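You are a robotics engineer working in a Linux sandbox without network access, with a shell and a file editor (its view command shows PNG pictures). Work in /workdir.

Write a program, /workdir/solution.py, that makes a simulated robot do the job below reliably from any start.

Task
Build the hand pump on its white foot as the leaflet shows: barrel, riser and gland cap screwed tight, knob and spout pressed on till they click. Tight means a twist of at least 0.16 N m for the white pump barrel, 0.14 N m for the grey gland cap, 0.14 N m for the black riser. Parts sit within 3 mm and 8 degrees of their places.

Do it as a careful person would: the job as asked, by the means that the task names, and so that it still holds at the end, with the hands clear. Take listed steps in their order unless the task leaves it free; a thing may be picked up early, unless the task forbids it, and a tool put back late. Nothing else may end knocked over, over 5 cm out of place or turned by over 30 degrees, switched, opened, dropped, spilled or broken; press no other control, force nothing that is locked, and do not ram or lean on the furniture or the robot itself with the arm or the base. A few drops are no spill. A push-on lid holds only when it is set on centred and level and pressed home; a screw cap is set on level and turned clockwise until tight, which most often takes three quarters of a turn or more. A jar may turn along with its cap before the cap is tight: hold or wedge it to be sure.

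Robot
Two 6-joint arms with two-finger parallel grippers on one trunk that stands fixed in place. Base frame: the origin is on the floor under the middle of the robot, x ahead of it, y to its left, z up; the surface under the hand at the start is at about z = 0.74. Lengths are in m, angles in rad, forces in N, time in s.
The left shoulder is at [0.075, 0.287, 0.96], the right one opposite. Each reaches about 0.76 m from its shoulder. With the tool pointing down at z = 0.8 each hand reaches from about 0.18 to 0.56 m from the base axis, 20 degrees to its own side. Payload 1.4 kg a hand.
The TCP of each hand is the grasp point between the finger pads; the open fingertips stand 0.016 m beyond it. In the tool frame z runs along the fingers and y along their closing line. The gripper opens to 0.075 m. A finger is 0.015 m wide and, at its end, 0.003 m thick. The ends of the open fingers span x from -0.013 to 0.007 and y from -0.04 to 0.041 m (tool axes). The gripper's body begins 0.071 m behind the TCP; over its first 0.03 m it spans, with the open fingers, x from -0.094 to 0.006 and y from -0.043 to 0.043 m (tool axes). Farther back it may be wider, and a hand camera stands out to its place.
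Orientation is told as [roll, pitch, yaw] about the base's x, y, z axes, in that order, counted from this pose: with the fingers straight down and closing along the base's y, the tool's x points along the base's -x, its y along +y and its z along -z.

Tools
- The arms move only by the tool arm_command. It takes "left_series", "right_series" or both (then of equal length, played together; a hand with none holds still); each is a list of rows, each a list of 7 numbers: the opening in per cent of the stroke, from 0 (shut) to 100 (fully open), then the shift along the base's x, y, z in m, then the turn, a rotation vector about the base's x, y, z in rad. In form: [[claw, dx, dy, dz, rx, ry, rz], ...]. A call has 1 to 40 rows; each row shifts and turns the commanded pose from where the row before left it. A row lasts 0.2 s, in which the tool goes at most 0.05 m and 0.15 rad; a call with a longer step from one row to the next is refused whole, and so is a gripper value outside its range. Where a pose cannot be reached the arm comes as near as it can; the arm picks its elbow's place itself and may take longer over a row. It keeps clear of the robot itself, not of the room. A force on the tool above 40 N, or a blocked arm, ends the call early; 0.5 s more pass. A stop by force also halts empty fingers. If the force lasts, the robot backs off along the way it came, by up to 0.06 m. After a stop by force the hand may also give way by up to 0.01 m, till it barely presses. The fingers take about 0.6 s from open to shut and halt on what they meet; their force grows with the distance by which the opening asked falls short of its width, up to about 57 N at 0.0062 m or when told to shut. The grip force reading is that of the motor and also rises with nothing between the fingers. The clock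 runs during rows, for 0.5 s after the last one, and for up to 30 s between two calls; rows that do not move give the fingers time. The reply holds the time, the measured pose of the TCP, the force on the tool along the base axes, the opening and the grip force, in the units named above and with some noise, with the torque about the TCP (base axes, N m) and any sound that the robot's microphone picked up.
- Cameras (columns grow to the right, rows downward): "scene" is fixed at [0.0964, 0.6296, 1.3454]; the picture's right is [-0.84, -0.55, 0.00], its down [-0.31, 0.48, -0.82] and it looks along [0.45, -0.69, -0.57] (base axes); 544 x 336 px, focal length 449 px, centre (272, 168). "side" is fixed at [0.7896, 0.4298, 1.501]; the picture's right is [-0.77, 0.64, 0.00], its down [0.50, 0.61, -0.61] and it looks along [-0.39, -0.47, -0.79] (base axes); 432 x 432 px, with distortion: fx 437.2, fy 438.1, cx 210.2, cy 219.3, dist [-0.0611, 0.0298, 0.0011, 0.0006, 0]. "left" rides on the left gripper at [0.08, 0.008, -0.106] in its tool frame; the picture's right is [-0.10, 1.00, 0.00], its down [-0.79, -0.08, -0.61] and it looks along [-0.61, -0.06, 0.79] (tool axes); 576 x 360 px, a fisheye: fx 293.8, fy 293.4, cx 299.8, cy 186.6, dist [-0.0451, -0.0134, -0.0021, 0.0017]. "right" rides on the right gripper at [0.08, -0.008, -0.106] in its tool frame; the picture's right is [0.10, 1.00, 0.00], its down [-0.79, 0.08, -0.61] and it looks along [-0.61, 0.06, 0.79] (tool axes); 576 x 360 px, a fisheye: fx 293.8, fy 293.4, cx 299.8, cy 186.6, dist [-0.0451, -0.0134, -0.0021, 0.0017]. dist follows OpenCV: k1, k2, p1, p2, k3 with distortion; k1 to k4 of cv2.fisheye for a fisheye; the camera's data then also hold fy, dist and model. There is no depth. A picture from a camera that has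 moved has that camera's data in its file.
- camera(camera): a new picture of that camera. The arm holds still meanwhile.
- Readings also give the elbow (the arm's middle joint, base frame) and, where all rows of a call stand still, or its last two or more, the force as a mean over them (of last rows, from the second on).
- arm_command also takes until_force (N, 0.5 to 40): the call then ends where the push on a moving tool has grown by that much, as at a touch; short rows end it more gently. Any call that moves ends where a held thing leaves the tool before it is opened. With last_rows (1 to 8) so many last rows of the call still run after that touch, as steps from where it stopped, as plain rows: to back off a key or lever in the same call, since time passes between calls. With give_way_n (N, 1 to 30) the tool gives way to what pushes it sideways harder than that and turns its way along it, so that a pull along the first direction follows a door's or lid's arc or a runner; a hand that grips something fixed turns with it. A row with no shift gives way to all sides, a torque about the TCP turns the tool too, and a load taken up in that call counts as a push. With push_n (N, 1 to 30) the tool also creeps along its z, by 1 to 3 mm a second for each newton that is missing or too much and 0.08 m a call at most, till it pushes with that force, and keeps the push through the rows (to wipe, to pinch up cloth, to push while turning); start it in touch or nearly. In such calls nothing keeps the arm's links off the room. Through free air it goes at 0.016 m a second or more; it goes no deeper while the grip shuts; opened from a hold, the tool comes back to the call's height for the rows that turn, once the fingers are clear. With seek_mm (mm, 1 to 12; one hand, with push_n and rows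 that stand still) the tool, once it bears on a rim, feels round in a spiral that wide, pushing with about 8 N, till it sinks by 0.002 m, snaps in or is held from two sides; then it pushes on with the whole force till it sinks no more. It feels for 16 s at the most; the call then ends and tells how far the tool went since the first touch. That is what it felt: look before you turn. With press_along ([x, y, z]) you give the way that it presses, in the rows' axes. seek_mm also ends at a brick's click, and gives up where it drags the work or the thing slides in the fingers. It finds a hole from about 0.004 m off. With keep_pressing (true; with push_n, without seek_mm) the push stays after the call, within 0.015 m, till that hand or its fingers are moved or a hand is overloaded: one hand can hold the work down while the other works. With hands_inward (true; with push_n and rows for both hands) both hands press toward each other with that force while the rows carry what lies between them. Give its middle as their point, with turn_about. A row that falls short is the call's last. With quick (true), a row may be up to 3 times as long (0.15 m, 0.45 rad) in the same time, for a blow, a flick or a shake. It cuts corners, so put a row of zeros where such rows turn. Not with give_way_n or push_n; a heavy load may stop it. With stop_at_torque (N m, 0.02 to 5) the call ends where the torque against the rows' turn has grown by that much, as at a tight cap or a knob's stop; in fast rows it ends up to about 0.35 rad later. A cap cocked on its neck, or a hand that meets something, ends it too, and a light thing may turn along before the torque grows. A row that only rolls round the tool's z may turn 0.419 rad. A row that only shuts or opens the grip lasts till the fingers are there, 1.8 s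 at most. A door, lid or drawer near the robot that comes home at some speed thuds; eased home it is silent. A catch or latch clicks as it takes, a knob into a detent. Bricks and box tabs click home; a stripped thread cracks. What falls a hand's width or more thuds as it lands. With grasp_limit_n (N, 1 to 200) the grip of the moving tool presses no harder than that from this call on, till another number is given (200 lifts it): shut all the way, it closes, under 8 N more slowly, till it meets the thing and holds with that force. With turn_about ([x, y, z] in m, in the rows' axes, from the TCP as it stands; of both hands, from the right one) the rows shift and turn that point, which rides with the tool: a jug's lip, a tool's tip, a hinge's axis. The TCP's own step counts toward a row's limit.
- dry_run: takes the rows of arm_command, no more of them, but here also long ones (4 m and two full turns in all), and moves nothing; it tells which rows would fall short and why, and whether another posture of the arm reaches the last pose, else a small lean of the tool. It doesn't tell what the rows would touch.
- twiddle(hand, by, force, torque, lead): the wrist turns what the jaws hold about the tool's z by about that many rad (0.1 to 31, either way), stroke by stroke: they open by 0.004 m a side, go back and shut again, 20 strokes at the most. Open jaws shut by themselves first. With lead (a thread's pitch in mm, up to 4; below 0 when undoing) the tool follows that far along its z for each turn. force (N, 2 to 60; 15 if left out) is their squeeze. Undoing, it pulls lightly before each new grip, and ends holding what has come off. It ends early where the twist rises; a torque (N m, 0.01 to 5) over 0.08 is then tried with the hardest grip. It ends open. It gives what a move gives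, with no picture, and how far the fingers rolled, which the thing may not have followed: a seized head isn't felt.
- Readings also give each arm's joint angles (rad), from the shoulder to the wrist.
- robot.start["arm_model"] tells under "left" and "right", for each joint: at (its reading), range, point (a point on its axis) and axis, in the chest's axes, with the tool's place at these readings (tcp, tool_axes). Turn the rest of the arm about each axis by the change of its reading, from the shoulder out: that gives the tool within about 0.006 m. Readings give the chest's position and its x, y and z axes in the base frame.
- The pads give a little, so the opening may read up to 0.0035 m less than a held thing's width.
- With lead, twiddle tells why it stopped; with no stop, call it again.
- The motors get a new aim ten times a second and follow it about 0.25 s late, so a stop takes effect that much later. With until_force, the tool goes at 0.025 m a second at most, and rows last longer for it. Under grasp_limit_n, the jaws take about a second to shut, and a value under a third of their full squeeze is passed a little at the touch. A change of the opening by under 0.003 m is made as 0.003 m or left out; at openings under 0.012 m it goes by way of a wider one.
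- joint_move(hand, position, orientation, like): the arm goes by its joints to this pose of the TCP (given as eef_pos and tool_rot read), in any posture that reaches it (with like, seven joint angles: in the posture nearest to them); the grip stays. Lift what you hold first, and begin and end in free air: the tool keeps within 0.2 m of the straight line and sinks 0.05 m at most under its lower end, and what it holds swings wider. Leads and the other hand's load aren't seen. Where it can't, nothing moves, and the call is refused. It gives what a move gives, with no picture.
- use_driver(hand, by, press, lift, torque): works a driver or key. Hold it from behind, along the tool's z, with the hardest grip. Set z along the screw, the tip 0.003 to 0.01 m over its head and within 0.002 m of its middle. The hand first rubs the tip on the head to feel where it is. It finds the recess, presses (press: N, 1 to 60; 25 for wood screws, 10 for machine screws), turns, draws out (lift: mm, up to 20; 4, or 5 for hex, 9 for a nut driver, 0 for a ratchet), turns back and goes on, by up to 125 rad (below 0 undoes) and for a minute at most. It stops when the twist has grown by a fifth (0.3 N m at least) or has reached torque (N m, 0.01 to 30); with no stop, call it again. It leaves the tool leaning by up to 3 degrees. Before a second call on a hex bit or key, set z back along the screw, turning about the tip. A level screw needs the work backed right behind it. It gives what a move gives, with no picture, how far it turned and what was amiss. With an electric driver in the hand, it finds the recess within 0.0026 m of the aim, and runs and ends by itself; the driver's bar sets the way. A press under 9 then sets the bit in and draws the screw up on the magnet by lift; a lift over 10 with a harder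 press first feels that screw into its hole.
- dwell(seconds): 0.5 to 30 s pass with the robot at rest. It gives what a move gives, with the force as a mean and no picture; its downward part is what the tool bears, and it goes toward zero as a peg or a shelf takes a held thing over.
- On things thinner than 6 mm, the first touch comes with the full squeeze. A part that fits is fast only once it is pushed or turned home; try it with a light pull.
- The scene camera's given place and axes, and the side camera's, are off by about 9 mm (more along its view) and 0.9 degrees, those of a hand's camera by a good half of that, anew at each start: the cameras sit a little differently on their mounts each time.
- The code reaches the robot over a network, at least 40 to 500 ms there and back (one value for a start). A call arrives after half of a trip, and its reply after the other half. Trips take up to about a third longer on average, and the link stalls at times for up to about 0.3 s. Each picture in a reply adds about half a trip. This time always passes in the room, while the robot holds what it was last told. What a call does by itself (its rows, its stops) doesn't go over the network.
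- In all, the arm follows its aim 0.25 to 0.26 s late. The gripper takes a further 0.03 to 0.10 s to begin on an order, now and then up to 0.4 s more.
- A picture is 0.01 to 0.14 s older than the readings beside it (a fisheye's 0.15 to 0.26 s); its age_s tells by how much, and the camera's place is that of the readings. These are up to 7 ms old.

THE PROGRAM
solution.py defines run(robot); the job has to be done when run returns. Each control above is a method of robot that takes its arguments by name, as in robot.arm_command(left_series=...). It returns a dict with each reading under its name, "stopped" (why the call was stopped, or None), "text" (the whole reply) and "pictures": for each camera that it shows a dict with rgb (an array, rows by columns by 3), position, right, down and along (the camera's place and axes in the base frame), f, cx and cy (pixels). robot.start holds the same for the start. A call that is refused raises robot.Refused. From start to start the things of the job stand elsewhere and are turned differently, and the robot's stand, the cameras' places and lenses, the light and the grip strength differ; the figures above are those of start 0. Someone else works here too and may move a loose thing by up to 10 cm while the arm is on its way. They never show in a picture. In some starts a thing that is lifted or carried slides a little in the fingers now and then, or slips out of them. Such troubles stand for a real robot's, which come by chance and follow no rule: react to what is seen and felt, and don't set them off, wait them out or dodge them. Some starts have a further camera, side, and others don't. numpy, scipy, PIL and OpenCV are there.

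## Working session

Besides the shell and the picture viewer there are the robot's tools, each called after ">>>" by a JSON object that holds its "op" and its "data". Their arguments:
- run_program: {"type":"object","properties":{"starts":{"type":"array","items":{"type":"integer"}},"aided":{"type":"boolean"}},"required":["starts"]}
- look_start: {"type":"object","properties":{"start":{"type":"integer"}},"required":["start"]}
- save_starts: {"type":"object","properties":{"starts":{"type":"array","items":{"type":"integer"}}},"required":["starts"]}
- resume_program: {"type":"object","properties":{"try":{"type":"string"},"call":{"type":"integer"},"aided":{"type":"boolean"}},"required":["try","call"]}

Start 0 reads:
time: 0.0
left_eef_pos: [0.2594, 0.0833, 1.0242]
left_tool_rot: [-0.01, 0.0, -0.012]
left_force: [0.6, 0.1, 0.1]
left_torque: [-0.03, 0.03, -0.01]
left_gripper_width: 0.0749
left_finger_force: 0.1
left_joint angles: [0.724, 0.215, 0.0, 1.41, 1.508, 1.564, 0.714]
left_elbow: [0.117, 0.2491, 1.218]
right_eef_pos: [0.3069, -0.1256, 0.9708]
right_tool_rot: [0.017, 0.004, 0.016]
right_force: [-0.2, -0.5, -0.7]
right_torque: [0.01, 0.02, 0.02]
right_gripper_width: 0.0749
right_finger_force: 0.1
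right_joint angles: [0.534, 0.253, 0.0, 1.576, 1.307, 1.555, 0.518]
right_elbow: [0.134, -0.2561, 1.216]
chest position: [0.0001, 0.0001, 0.9602]
chest axes: [[1.0, -0.0002, 0.0], [0.0002, 1.0, 0.0], [0.0, 0.0, 1.0]]
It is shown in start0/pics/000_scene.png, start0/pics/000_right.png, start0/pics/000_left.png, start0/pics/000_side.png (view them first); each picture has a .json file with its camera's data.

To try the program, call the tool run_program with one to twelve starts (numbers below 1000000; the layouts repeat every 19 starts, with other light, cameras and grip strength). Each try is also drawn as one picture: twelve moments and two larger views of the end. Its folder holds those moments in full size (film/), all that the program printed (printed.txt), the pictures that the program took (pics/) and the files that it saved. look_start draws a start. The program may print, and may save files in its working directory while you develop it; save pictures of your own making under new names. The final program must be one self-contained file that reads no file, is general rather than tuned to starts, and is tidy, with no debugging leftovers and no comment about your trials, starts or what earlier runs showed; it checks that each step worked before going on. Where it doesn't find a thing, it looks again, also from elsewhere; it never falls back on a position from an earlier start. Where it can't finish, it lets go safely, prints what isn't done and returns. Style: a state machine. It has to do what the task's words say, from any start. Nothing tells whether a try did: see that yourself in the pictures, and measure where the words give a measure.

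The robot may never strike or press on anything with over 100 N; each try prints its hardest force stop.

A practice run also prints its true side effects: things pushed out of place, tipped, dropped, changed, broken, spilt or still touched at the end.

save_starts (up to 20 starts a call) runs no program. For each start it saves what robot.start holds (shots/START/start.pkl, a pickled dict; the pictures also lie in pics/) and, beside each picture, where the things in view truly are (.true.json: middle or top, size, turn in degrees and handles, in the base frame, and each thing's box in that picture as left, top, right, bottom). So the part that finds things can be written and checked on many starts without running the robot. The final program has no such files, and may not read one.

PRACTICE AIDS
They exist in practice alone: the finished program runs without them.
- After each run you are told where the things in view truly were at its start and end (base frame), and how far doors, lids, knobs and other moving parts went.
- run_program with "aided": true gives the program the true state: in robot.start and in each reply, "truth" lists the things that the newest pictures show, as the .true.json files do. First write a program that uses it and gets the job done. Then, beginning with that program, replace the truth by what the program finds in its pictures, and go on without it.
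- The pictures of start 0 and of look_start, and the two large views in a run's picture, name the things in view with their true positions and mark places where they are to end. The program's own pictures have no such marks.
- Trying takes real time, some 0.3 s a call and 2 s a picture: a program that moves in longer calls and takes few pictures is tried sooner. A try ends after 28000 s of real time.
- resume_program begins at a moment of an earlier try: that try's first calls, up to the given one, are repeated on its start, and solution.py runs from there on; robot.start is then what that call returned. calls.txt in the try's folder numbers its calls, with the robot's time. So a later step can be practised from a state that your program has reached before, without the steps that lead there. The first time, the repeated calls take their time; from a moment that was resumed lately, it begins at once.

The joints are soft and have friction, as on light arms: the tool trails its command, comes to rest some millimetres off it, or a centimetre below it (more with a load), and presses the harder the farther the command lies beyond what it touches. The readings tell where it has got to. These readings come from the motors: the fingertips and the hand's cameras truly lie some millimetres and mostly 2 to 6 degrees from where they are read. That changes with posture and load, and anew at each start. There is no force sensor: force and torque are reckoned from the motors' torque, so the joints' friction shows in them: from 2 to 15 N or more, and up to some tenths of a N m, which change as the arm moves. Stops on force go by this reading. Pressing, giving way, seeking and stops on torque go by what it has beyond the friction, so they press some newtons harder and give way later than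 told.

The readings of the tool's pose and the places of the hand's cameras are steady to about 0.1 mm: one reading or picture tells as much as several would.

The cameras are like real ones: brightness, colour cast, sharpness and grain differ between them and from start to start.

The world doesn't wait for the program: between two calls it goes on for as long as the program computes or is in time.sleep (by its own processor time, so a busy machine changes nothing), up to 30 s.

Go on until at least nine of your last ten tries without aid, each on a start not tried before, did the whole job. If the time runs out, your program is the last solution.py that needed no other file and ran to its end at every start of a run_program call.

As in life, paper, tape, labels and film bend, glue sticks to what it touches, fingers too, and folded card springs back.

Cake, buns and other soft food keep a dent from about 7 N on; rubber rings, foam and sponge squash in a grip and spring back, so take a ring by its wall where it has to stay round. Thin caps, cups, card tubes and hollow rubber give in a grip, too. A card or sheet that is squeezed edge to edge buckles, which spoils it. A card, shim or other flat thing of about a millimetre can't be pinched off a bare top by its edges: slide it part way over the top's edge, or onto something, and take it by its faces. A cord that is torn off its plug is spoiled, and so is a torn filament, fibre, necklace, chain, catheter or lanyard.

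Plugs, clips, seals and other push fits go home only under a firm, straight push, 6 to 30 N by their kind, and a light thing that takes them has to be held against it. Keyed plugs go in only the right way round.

```bash
cd /workdir; ls -laR . | head -50; nproc; free -g; python3 -V; pip list 2>/dev/null | head -50
```

```text
.:
total 16
drwxr-xr-x  4 agent agent 4096 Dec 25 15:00 .
drwxr-xr-x 22 root  root  4096 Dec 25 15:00 ..
drwxr-xr-x  2 agent agent 4096 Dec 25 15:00 pics
drwxr-xr-x  3 agent agent 4096 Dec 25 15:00 start0

./pics:
total 8
drwxr-xr-x 2 agent agent 4096 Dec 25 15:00 .
drwxr-xr-x 4 agent agent 4096 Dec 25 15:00 ..

./start0:
total 12
drwxr-xr-x 3 agent agent 4096 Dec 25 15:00 .
drwxr-xr-x 4 agent agent 4096 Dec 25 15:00 ..
drwxr-xr-x 2 agent agent 4096 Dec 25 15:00 pics

./start0/pics:
total 1164
drwxr-xr-x 2 agent agent   4096 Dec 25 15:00 .
drwxr-xr-x 3 agent agent   4096 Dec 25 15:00 ..
-rw-r--r-- 1 agent agent    277 Jan  1  1970 000_left.json
-rw-r--r-- 1 agent agent 265156 Jan  1  1970 000_left.png
-rw-r--r-- 1 agent agent    276 Jan  1  1970 000_right.json
-rw-r--r-- 1 agent agent 287388 Jan  1  1970 000_right.png
-rw-r--r-- 1 agent agent    198 Jan  1  1970 000_scene.json
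-rw-r--r-- 1 agent agent 325457 Jan  1  1970 000_scene.png
-rw-r--r-- 1 agent agent    275 Jan  1  1970 000_side.json
-rw-r--r-- 1 agent agent 280754 Jan  1  1970 000_side.png
2
               total        used        free      shared  buff/cache   available
Mem:               3           0           3           0           0           3
Swap:              0           0           0
Python 3.13.15
```

View /workdir/start0/pics/000_scene.png

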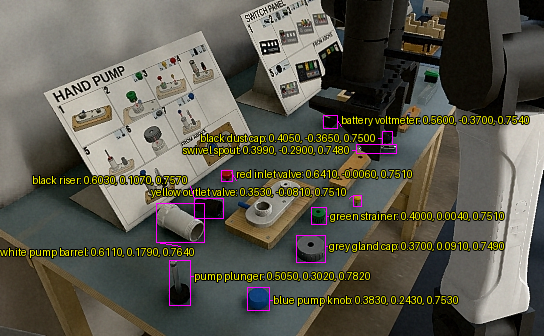

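View /workdir/start0/pics/000_side.png

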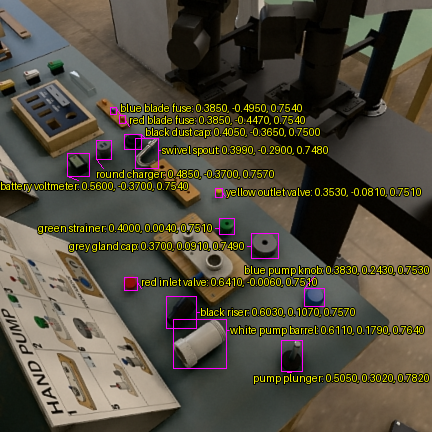

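View /workdir/start0/pics/000_left.png

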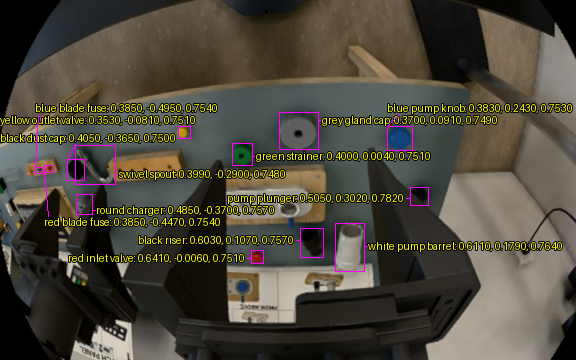

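View /workdir/start0/pics/000_right.png

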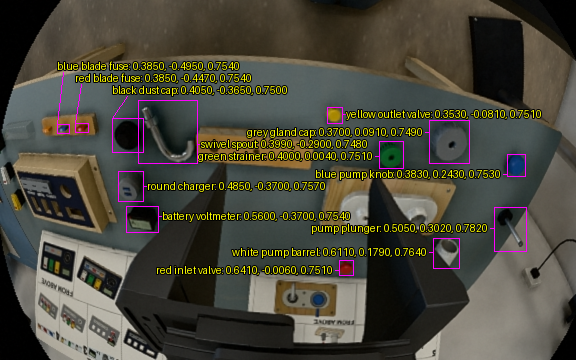

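>>> {"op": "save_starts", "data": {"starts": [0,1,2,3,4,5,6,7,8,9,10,11,12,13,14,15,16,17,18]}}

```text
shots/0: start.pkl, pics/000_scene.true.json, pics/000_right.true.json, pics/000_left.true.json, pics/000_side.true.json
shots/1: start.pkl, pics/000_scene.true.json, pics/000_right.true.json, pics/000_left.true.json, pics/000_side.true.json
shots/2: start.pkl, pics/000_scene.true.json, pics/000_right.true.json, pics/000_left.true.json, pics/000_side.true.json
shots/3: start.pkl, pics/000_scene.true.json, pics/000_right.true.json, pics/000_left.true.json, pics/000_side.true.json
shots/4: start.pkl, pics/000_scene.true.json, pics/000_right.true.json, pics/000_left.true.json, pics/000_side.true.json
shots/5: start.pkl, pics/000_scene.true.json, pics/000_right.true.json, pics/000_left.true.json, pics/000_side.true.json
shots/6: start.pkl, pics/000_scene.true.json, pics/000_right.true.json, pics/000_left.true.json, pics/000_side.true.json
shots/7: start.pkl, pics/000_scene.true.json, pics/000_right.true.json, pics/000_left.true.json, pics/000_side.true.json
shots/8: start.pkl, pics/000_scene.true.json, pics/000_right.true.json, pics/000_left.true.json, pics/000_side.true.json
shots/9: start.pkl, pics/000_scene.true.json, pics/000_right.true.json, pics/000_left.true.json, pics/000_side.true.json
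shots/10: start.pkl, pics/000_scene.true.json, pics/000_right.true.json, pics/000_left.true.json, pics/000_side.true.json
shots/11: start.pkl, pics/000_scene.true.json, pics/000_right.true.json, pics/000_left.true.json, pics/000_side.true.json
shots/12: start.pkl, pics/000_scene.true.json, pics/000_right.true.json, pics/000_left.true.json, pics/000_side.true.json
shots/13: start.pkl, pics/000_scene.true.json, pics/000_right.true.json, pics/000_left.true.json, pics/000_side.true.json
shots/14: start.pkl, pics/000_scene.true.json, pics/000_right.true.json, pics/000_left.true.json, pics/000_side.true.json
shots/15: start.pkl, pics/000_scene.true.json, pics/000_right.true.json, pics/000_left.true.json, pics/000_side.true.json
shots/16: start.pkl, pics/000_scene.true.json, pics/000_right.true.json, pics/000_left.true.json, pics/000_side.true.json
shots/17: start.pkl, pics/000_scene.true.json, pics/000_right.true.json, pics/000_left.true.json, pics/000_side.true.json
shots/18: start.pkl, pics/000_scene.true.json, pics/000_right.true.json, pics/000_left.true.json, pics/000_side.true.json
```

```bash
cd /workdir; cat start0/pics/*.json; python3 -c "
import numpy, scipy, PIL, cv2; print(numpy.__version__, scipy.__version__, PIL.__version__, cv2.__version__)"; python3 -m pip list 2>/dev/null; which gcc g++ cc
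```

```text
{"position": [0.1798, 0.0939, 1.1305], "right": [0.1073, 0.9942, -0.0095], "down": [0.7856, -0.079, 0.6137], "along": [0.6094, -0.0734, -0.7894], "f": 293.8, "cx": 299.8, "cy": 186.6, "fy": 293.4, "dist": [-0.0451, -0.0134, -0.0021, 0.0017], "model": "fisheye", "age_s": 0.225}{"position": [0.2286, -0.1355, 1.0764], "right": [-0.1157, 0.9932, 0.0174], "down": [0.7873, 0.081, 0.6111], "along": [0.6055, 0.0844, -0.7914], "f": 293.8, "cx": 299.8, "cy": 186.6, "fy": 293.4, "dist": [-0.0451, -0.0134, -0.0021, 0.0017], "model": "fisheye", "age_s": 0.169}{"position": [0.0964, 0.6296, 1.3454], "right": [-0.8364, -0.5481, 0.0], "down": [-0.314, 0.4792, -0.8196], "along": [0.4493, -0.6855, -0.5729], "f": 449.4, "cx": 272.0, "cy": 168.0, "age_s": 0.056}{"position": [0.7896, 0.4298, 1.501], "right": [-0.7714, 0.6364, 0.0], "down": [0.5042, 0.6112, -0.6101], "along": [-0.3883, -0.4707, -0.7923], "f": 437.2, "cx": 210.2, "cy": 219.3, "fy": 438.1, "dist": [-0.0611, 0.0298, 0.0011, 0.0006, 0], "model": "radial", "age_s": 0.092}2.3.5 1.16.1 12.3.0 4.12.0which: no gcc in (/usr/local/sbin:/usr/local/bin:/usr/sbin:/usr/bin:/sbin:/bin)
which: no g++ in (/usr/local/sbin:/usr/local/bin:/usr/sbin:/usr/bin:/sbin:/bin)
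which: no cc in (/usr/local/sbin:/usr/local/bin:/usr/sbin:/usr/bin:/sbin:/bin)
```

```bash
cd /workdir; ls shots/0 shots/0/pics; cat shots/0/pics/000_right.true.json; echo; cat shots/0/pics/000_scene.true.json; python3 -c "
import pickle
d=pickle.load(open('shots/0/start.pkl','rb'))
for k,v in d.items():
    if k=='pictures':
        for c,p in v.items(): print(c,{a:(b.shape if a=='rgb' else b) for a,b in p.items()})
    else: print(k,':',v)
"
```

```text
shots/0:
pics
start.pkl

shots/0/pics:
000_left.json
000_left.png
000_left.true.json
000_right.json
000_right.png
000_right.true.json
000_scene.json
000_scene.png
000_scene.true.json
000_side.json
000_side.png
000_side.true.json
{"time_s": 0.0, "things": [{"name": "green strainer", "centre": [0.4, 0.004, 0.751], "size": [0.03, 0.03, 0.022], "yaw": -174.0, "tilt": 0, "foot_top_z": [0.74, 0.762], "box": [379, 141, 403, 168]}, {"name": "red inlet valve", "centre": [0.641, -0.006, 0.751], "size": [0.025, 0.025, 0.023], "yaw": 86.0, "tilt": 0, "foot_top_z": [0.74, 0.763], "box": [339, 260, 353, 275]}, {"name": "yellow outlet valve", "centre": [0.353, -0.081, 0.751], "size": [0.016, 0.016, 0.023], "yaw": 117.0, "tilt": 0, "foot_top_z": [0.74, 0.763], "box": [327, 107, 342, 123]}, {"name": "pump plunger", "centre": [0.505, 0.302, 0.782], "size": [0.034, 0.034, 0.085], "yaw": 104.0, "tilt": 0, "foot_top_z": [0.74, 0.825], "box": [494, 207, 526, 251]}, {"name": "white pump barrel", "centre": [0.611, 0.179, 0.764], "size": [0.05, 0.05, 0.085], "yaw": 178.0, "tilt": 93, "foot_top_z": [0.737, 0.791], "box": [433, 238, 459, 268]}, {"name": "black riser", "centre": [0.603, 0.107, 0.757], "size": [0.034, 0.034, 0.052], "yaw": 15.0, "tilt": 90, "foot_top_z": [0.74, 0.774]}, {"name": "grey gland cap", "centre": [0.37, 0.091, 0.749], "size":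 [0.054, 0.054, 0.018], "yaw": 141.0, "tilt": 0, "foot_top_z": [0.74, 0.758], "box": [429, 120, 469, 163]}, {"name": "blue pump knob", "centre": [0.383, 0.243, 0.753], "size": [0.036, 0.036, 0.026], "yaw": 179.0, "tilt": 0, "foot_top_z": [0.74, 0.766], "box": [507, 154, 525, 176]}, {"name": "swivel spout", "centre": [0.399, -0.29, 0.748], "size": [0.019, 0.061, 0.096], "yaw": 17.0, "tilt": 93, "foot_top_z": [0.736, 0.761], "box": [138, 100, 197, 163]}, {"name": "black dust cap", "centre": [0.405, -0.365, 0.75], "size": [0.044, 0.044, 0.021], "yaw": -90.0, "tilt": 0, "foot_top_z": [0.74, 0.761], "box": [112, 118, 143, 152]}, {"name": "round charger", "centre": [0.485, -0.37, 0.757], "size": [0.037, 0.037, 0.035], "yaw": -90.0, "tilt": 0, "foot_top_z": [0.74, 0.775], "box": [118, 171, 143, 201]}, {"name": "red blade fuse", "centre": [0.385, -0.447, 0.754], "size": [0.019, 0.006, 0.019], "yaw": -90.0, "tilt": 0, "foot_top_z": [0.744, 0.763], "box": [75, 123, 88, 132]}, {"name": "battery voltmeter", "centre": [0.56, -0.37, 0.754], "size": [0.049, 0.03, 0.028], "yaw": -90.0, "tilt": 0, "foot_top_z": [0.74, 0.768], "box": [126, 206, 158, 232]}, {"name": "blue blade fuse", "centre": [0.385, -0.495, 0.754], "size": [0.019, 0.006, 0.019], "yaw": -90.0, "tilt": 0, "foot_top_z": [0.744, 0.763], "box": [57, 124, 69, 133]}]}
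{"time_s": 0.0, "things": [{"name": "green strainer", "centre": [0.4, 0.004, 0.751], "size": [0.03, 0.03, 0.022], "yaw": -174.0, "tilt": 0, "foot_top_z": [0.74, 0.762], "box": [311, 207, 326, 224]}, {"name": "red inlet valve", "centre": [0.641, -0.006, 0.751], "size": [0.025, 0.025, 0.023], "yaw": 86.0, "tilt": 0, "foot_top_z": [0.74, 0.763], "box": [221, 170, 232, 181]}, {"name": "yellow outlet valve", "centre": [0.353, -0.081, 0.751], "size": [0.016, 0.016, 0.023], "yaw": 117.0, "tilt": 0, "foot_top_z": [0.74, 0.763], "box": [353, 195, 361, 206]}, {"name": "pump plunger", "centre": [0.505, 0.302, 0.782], "size": [0.034, 0.034, 0.085], "yaw": 104.0, "tilt": 0, "foot_top_z": [0.74, 0.825], "box": [169, 260, 190, 305]}, {"name": "white pump barrel", "centre": [0.611, 0.179, 0.764], "size": [0.05, 0.05, 0.085], "yaw": 178.0, "tilt": 93, "foot_top_z": [0.737, 0.791], "box": [156, 203, 204, 242]}, {"name": "black riser", "centre": [0.603, 0.107, 0.757], "size": [0.034, 0.034, 0.052], "yaw": 15.0, "tilt": 90, "foot_top_z": [0.74, 0.774], "box": [194, 198, 223, 218]}, {"name": "grey gland cap", "centre": [0.37, 0.091, 0.749], "size": [0.054, 0.054, 0.018], "yaw": 141.0, "tilt": 0, "foot_top_z": [0.74, 0.758], "box": [296, 235, 325, 262]}, {"name": "blue pump knob", "centre": [0.383, 0.243, 0.753], "size": [0.036, 0.036, 0.026], "yaw": 179.0, "tilt": 0, "foot_top_z": [0.74, 0.766], "box": [247, 287, 269, 310]}, {"name": "swivel spout", "centre": [0.399, -0.29, 0.748], "size": [0.019, 0.061, 0.096], "yaw": 17.0, "tilt": 93, "foot_top_z": [0.736, 0.761], "box": [356, 144, 396, 153]}, {"name": "black dust cap", "centre": [0.405, -0.365, 0.75], "size": [0.044, 0.044, 0.021], "yaw": -90.0, "tilt": 0, "foot_top_z": [0.74, 0.761], "box": [382, 131, 392, 144]}, {"name": "round charger",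 "centre": [0.485, -0.37, 0.757], "size": [0.037, 0.037, 0.035], "yaw": -90.0, "tilt": 0, "foot_top_z": [0.74, 0.775]}, {"name": "red blade fuse", "centre": [0.385, -0.447, 0.754], "size": [0.019, 0.006, 0.019], "yaw": -90.0, "tilt": 0, "foot_top_z": [0.744, 0.763]}, {"name": "battery voltmeter", "centre": [0.56, -0.37, 0.754], "size": [0.049, 0.03, 0.028], "yaw": -90.0, "tilt": 0, "foot_top_z": [0.74, 0.768], "box": [323, 115, 337, 128]}, {"name": "blue blade fuse", "centre": [0.385, -0.495, 0.754], "size": [0.019, 0.006, 0.019], "yaw": -90.0, "tilt": 0, "foot_top_z": [0.744, 0.763]}]}stopped : None
text : time: 0.0
left_eef_pos: [0.2594, 0.0833, 1.0242]
left_tool_rot: [-0.01, 0.0, -0.012]
left_force: [0.6, 0.1, 0.1]
left_torque: [-0.03, 0.03, -0.01]
left_gripper_width: 0.0749
left_finger_force: 0.1
left_joint angles: [0.724, 0.215, 0.0, 1.41, 1.508, 1.564, 0.714]
left_elbow: [0.117, 0.2491, 1.218]
right_eef_pos: [0.3069, -0.1256, 0.9708]
right_tool_rot: [0.017, 0.004, 0.016]
right_force: [-0.2, -0.5, -0.7]
right_torque: [0.01, 0.02, 0.02]
right_gripper_width: 0.0749
right_finger_force: 0.1
right_joint angles: [0.534, 0.253, 0.0, 1.576, 1.307, 1.555, 0.518]
right_elbow: [0.134, -0.2561, 1.216]
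chest position: [0.0001, 0.0001, 0.9602]
chest axes: [[1.0, -0.0002, 0.0], [0.0002, 1.0, 0.0], [0.0, 0.0, 1.0]]
time : 0.0
left_eef_pos : [0.2594, 0.0833, 1.0242]
left_tool_rot : [-0.01, 0.0, -0.012]
left_force : [0.6, 0.1, 0.1]
left_torque : [-0.03, 0.03, -0.01]
left_gripper_width : 0.0749
left_finger_force : 0.1
left_joint angles : [0.724, 0.215, 0.0, 1.41, 1.508, 1.564, 0.714]
left_elbow : [0.117, 0.2491, 1.218]
right_eef_pos : [0.3069, -0.1256, 0.9708]
right_tool_rot : [0.017, 0.004, 0.016]
right_force : [-0.2, -0.5, -0.7]
right_torque : [0.01, 0.02, 0.02]
right_gripper_width : 0.0749
right_finger_force : 0.1
right_joint angles : [0.534, 0.253, 0.0, 1.576, 1.307, 1.555, 0.518]
right_elbow : [0.134, -0.2561, 1.216]
chest position : [0.0001, 0.0001, 0.9602]
chest axes : [[1.0, -0.0002, 0.0], [0.0002, 1.0, 0.0], [0.0, 0.0, 1.0]]
scene {'position': array([0.0964, 0.6296, 1.3454]), 'right': array([-0.8364, -0.5481,  0.    ]), 'down': array([-0.314 ,  0.4792, -0.8196]), 'along': array([ 0.4493, -0.6855, -0.5729]), 'f': 449.4, 'cx': 272.0, 'cy': 168.0, 'age_s': 0.056, 'rgb': (336, 544, 3)}
right {'position': array([ 0.2286, -0.1355,  1.0764]), 'right': array([-0.1157,  0.9932,  0.0174]), 'down': array([0.7873, 0.081 , 0.6111]), 'along': array([ 0.6055,  0.0844, -0.7914]), 'f': 293.8, 'cx': 299.8, 'cy': 186.6, 'fy': 293.4, 'dist': array([-0.0451, -0.0134, -0.0021,  0.0017]), 'model': 'fisheye', 'age_s': 0.169, 'rgb': (360, 576, 3)}
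left {'position': array([0.1798, 0.0939, 1.1305]), 'right': array([ 0.1073,  0.9942, -0.0095]), 'down': array([ 0.7856, -0.079 ,  0.6137]), 'along': array([ 0.6094, -0.0734, -0.7894]), 'f': 293.8, 'cx': 299.8, 'cy': 186.6, 'fy': 293.4, 'dist': array([-0.0451, -0.0134, -0.0021,  0.0017]), 'model': 'fisheye', 'age_s': 0.225, 'rgb': (360, 576, 3)}
side {'position': array([0.7896, 0.4298, 1.501 ]), 'right': array([-0.7714,  0.6364,  0.    ]), 'down': array([ 0.5042,  0.6112, -0.6101]), 'along': array([-0.3883, -0.4707, -0.7923]), 'f': 437.2, 'cx': 210.2, 'cy': 219.3, 'fy': 438.1, 'dist': array([-0.0611,  0.0298,  0.0011,  0.0006,  0.    ]), 'model': 'radial', 'age_s': 0.092, 'rgb': (432, 432, 3)}
arm_model : {'left': {'at': [0.72501, 0.21485, 0.0, 1.41075, 1.50884, 1.56382, 0.71332], 'range': [[-2.58309, 3.01942], [-1.53589, 2.05949], [0.0, 0.0], [0.03491, 3.05433], [-1.53589, 1.53589], [0.03491, 3.10669], [-2.05949, 2.05949]], 'point': [[0.06, 0.3, -0.0409], [0.075, 0.2867, 0.0], [0.075, 0.2867, 0.0], [0.1171, 0.2494, 0.2579], [0.3027, 0.085, 0.3044], [0.3327, 0.0585, 0.2307], [0.3031, 0.0843, 0.1951]], 'axis': [[0.0, 0.0, -1.0], [0.6631, 0.7485, 0.0], [0.0, 0.0, 0.0], [0.6631, 0.7485, 0.0], [0.6631, 0.7485, 0.0], [0.7485, -0.6631, 0.0071], [-0.0007, 0.0099, 1.0]], 'slides': [False, False, False, False, False, False, False], 'tcp': [0.2592, 0.0835, 0.0641], 'tool_axes': [[-0.9999, 0.0117, -0.0008], [0.0117, 0.9999, -0.0099], [0.0007, -0.0099, -1.0]]}, 'right': {'at': [0.53459, 0.25342, 0.0, 1.57603, 1.30655, 1.55439, 0.51819], 'range': [[-2.58309, 3.01942], [-1.53589, 2.05949], [0.0, 0.0], [0.03491, 3.05433], [-1.53589, 1.53589], [0.03491, 3.10669], [-2.05949, 2.05949]], 'point': [[0.06, -0.3, -0.0409], [0.0772, -0.2898, 0.0], [0.0772, -0.2898, 0.0], [0.1342, -0.2561, 0.2556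], [0.3512, -0.1276, 0.2509], [0.3855, -0.1073, 0.1771], [0.3514, -0.1268, 0.1416]], 'axis': [[0.0, 0.0, 1.0], [-0.5095, 0.8605, 0.0], [0.0, 0.0, 0.0], [-0.5095, 0.8605, 0.0], [-0.5095, 0.8605, 0.0], [-0.8605, -0.5095, -0.0055], [-0.0036, 0.0169, -0.9999]], 'slides': [False, False, False, False, False, False, False], 'tcp': [0.3069, -0.1253, 0.0108], 'tool_axes': [[-0.9999, -0.0165, 0.0033], [-0.0165, 0.9997, 0.0169], [-0.0036, 0.0169, -0.9999]]}}
```

```bash
cd /workdir; mkdir -p v; cat > up.py <<'E'
import sys,cv2
# up.py src dst scale [l t r b]
im=cv2.imread(sys.argv[1]); s=float(sys.argv[3])
if len(sys.argv)>4:
    l,t,r,b=map(int,sys.argv[4:8]); im=im[t:b,l:r]
cv2.imwrite(sys.argv[2],cv2.resize(im,None,fx=s,fy=s,interpolation=cv2.INTER_CUBIC))
E
python3 up.py shots/0/pics/000_scene.png v/a.png 3; python3 up.py shots/0/pics/000_right.png v/b.png 3;python3 up.py shots/0/pics/000_left.png v/c.png 3; python3 up.py shots/0/pics/000_side.png v/d.png 3
```

```text
(no output)
```

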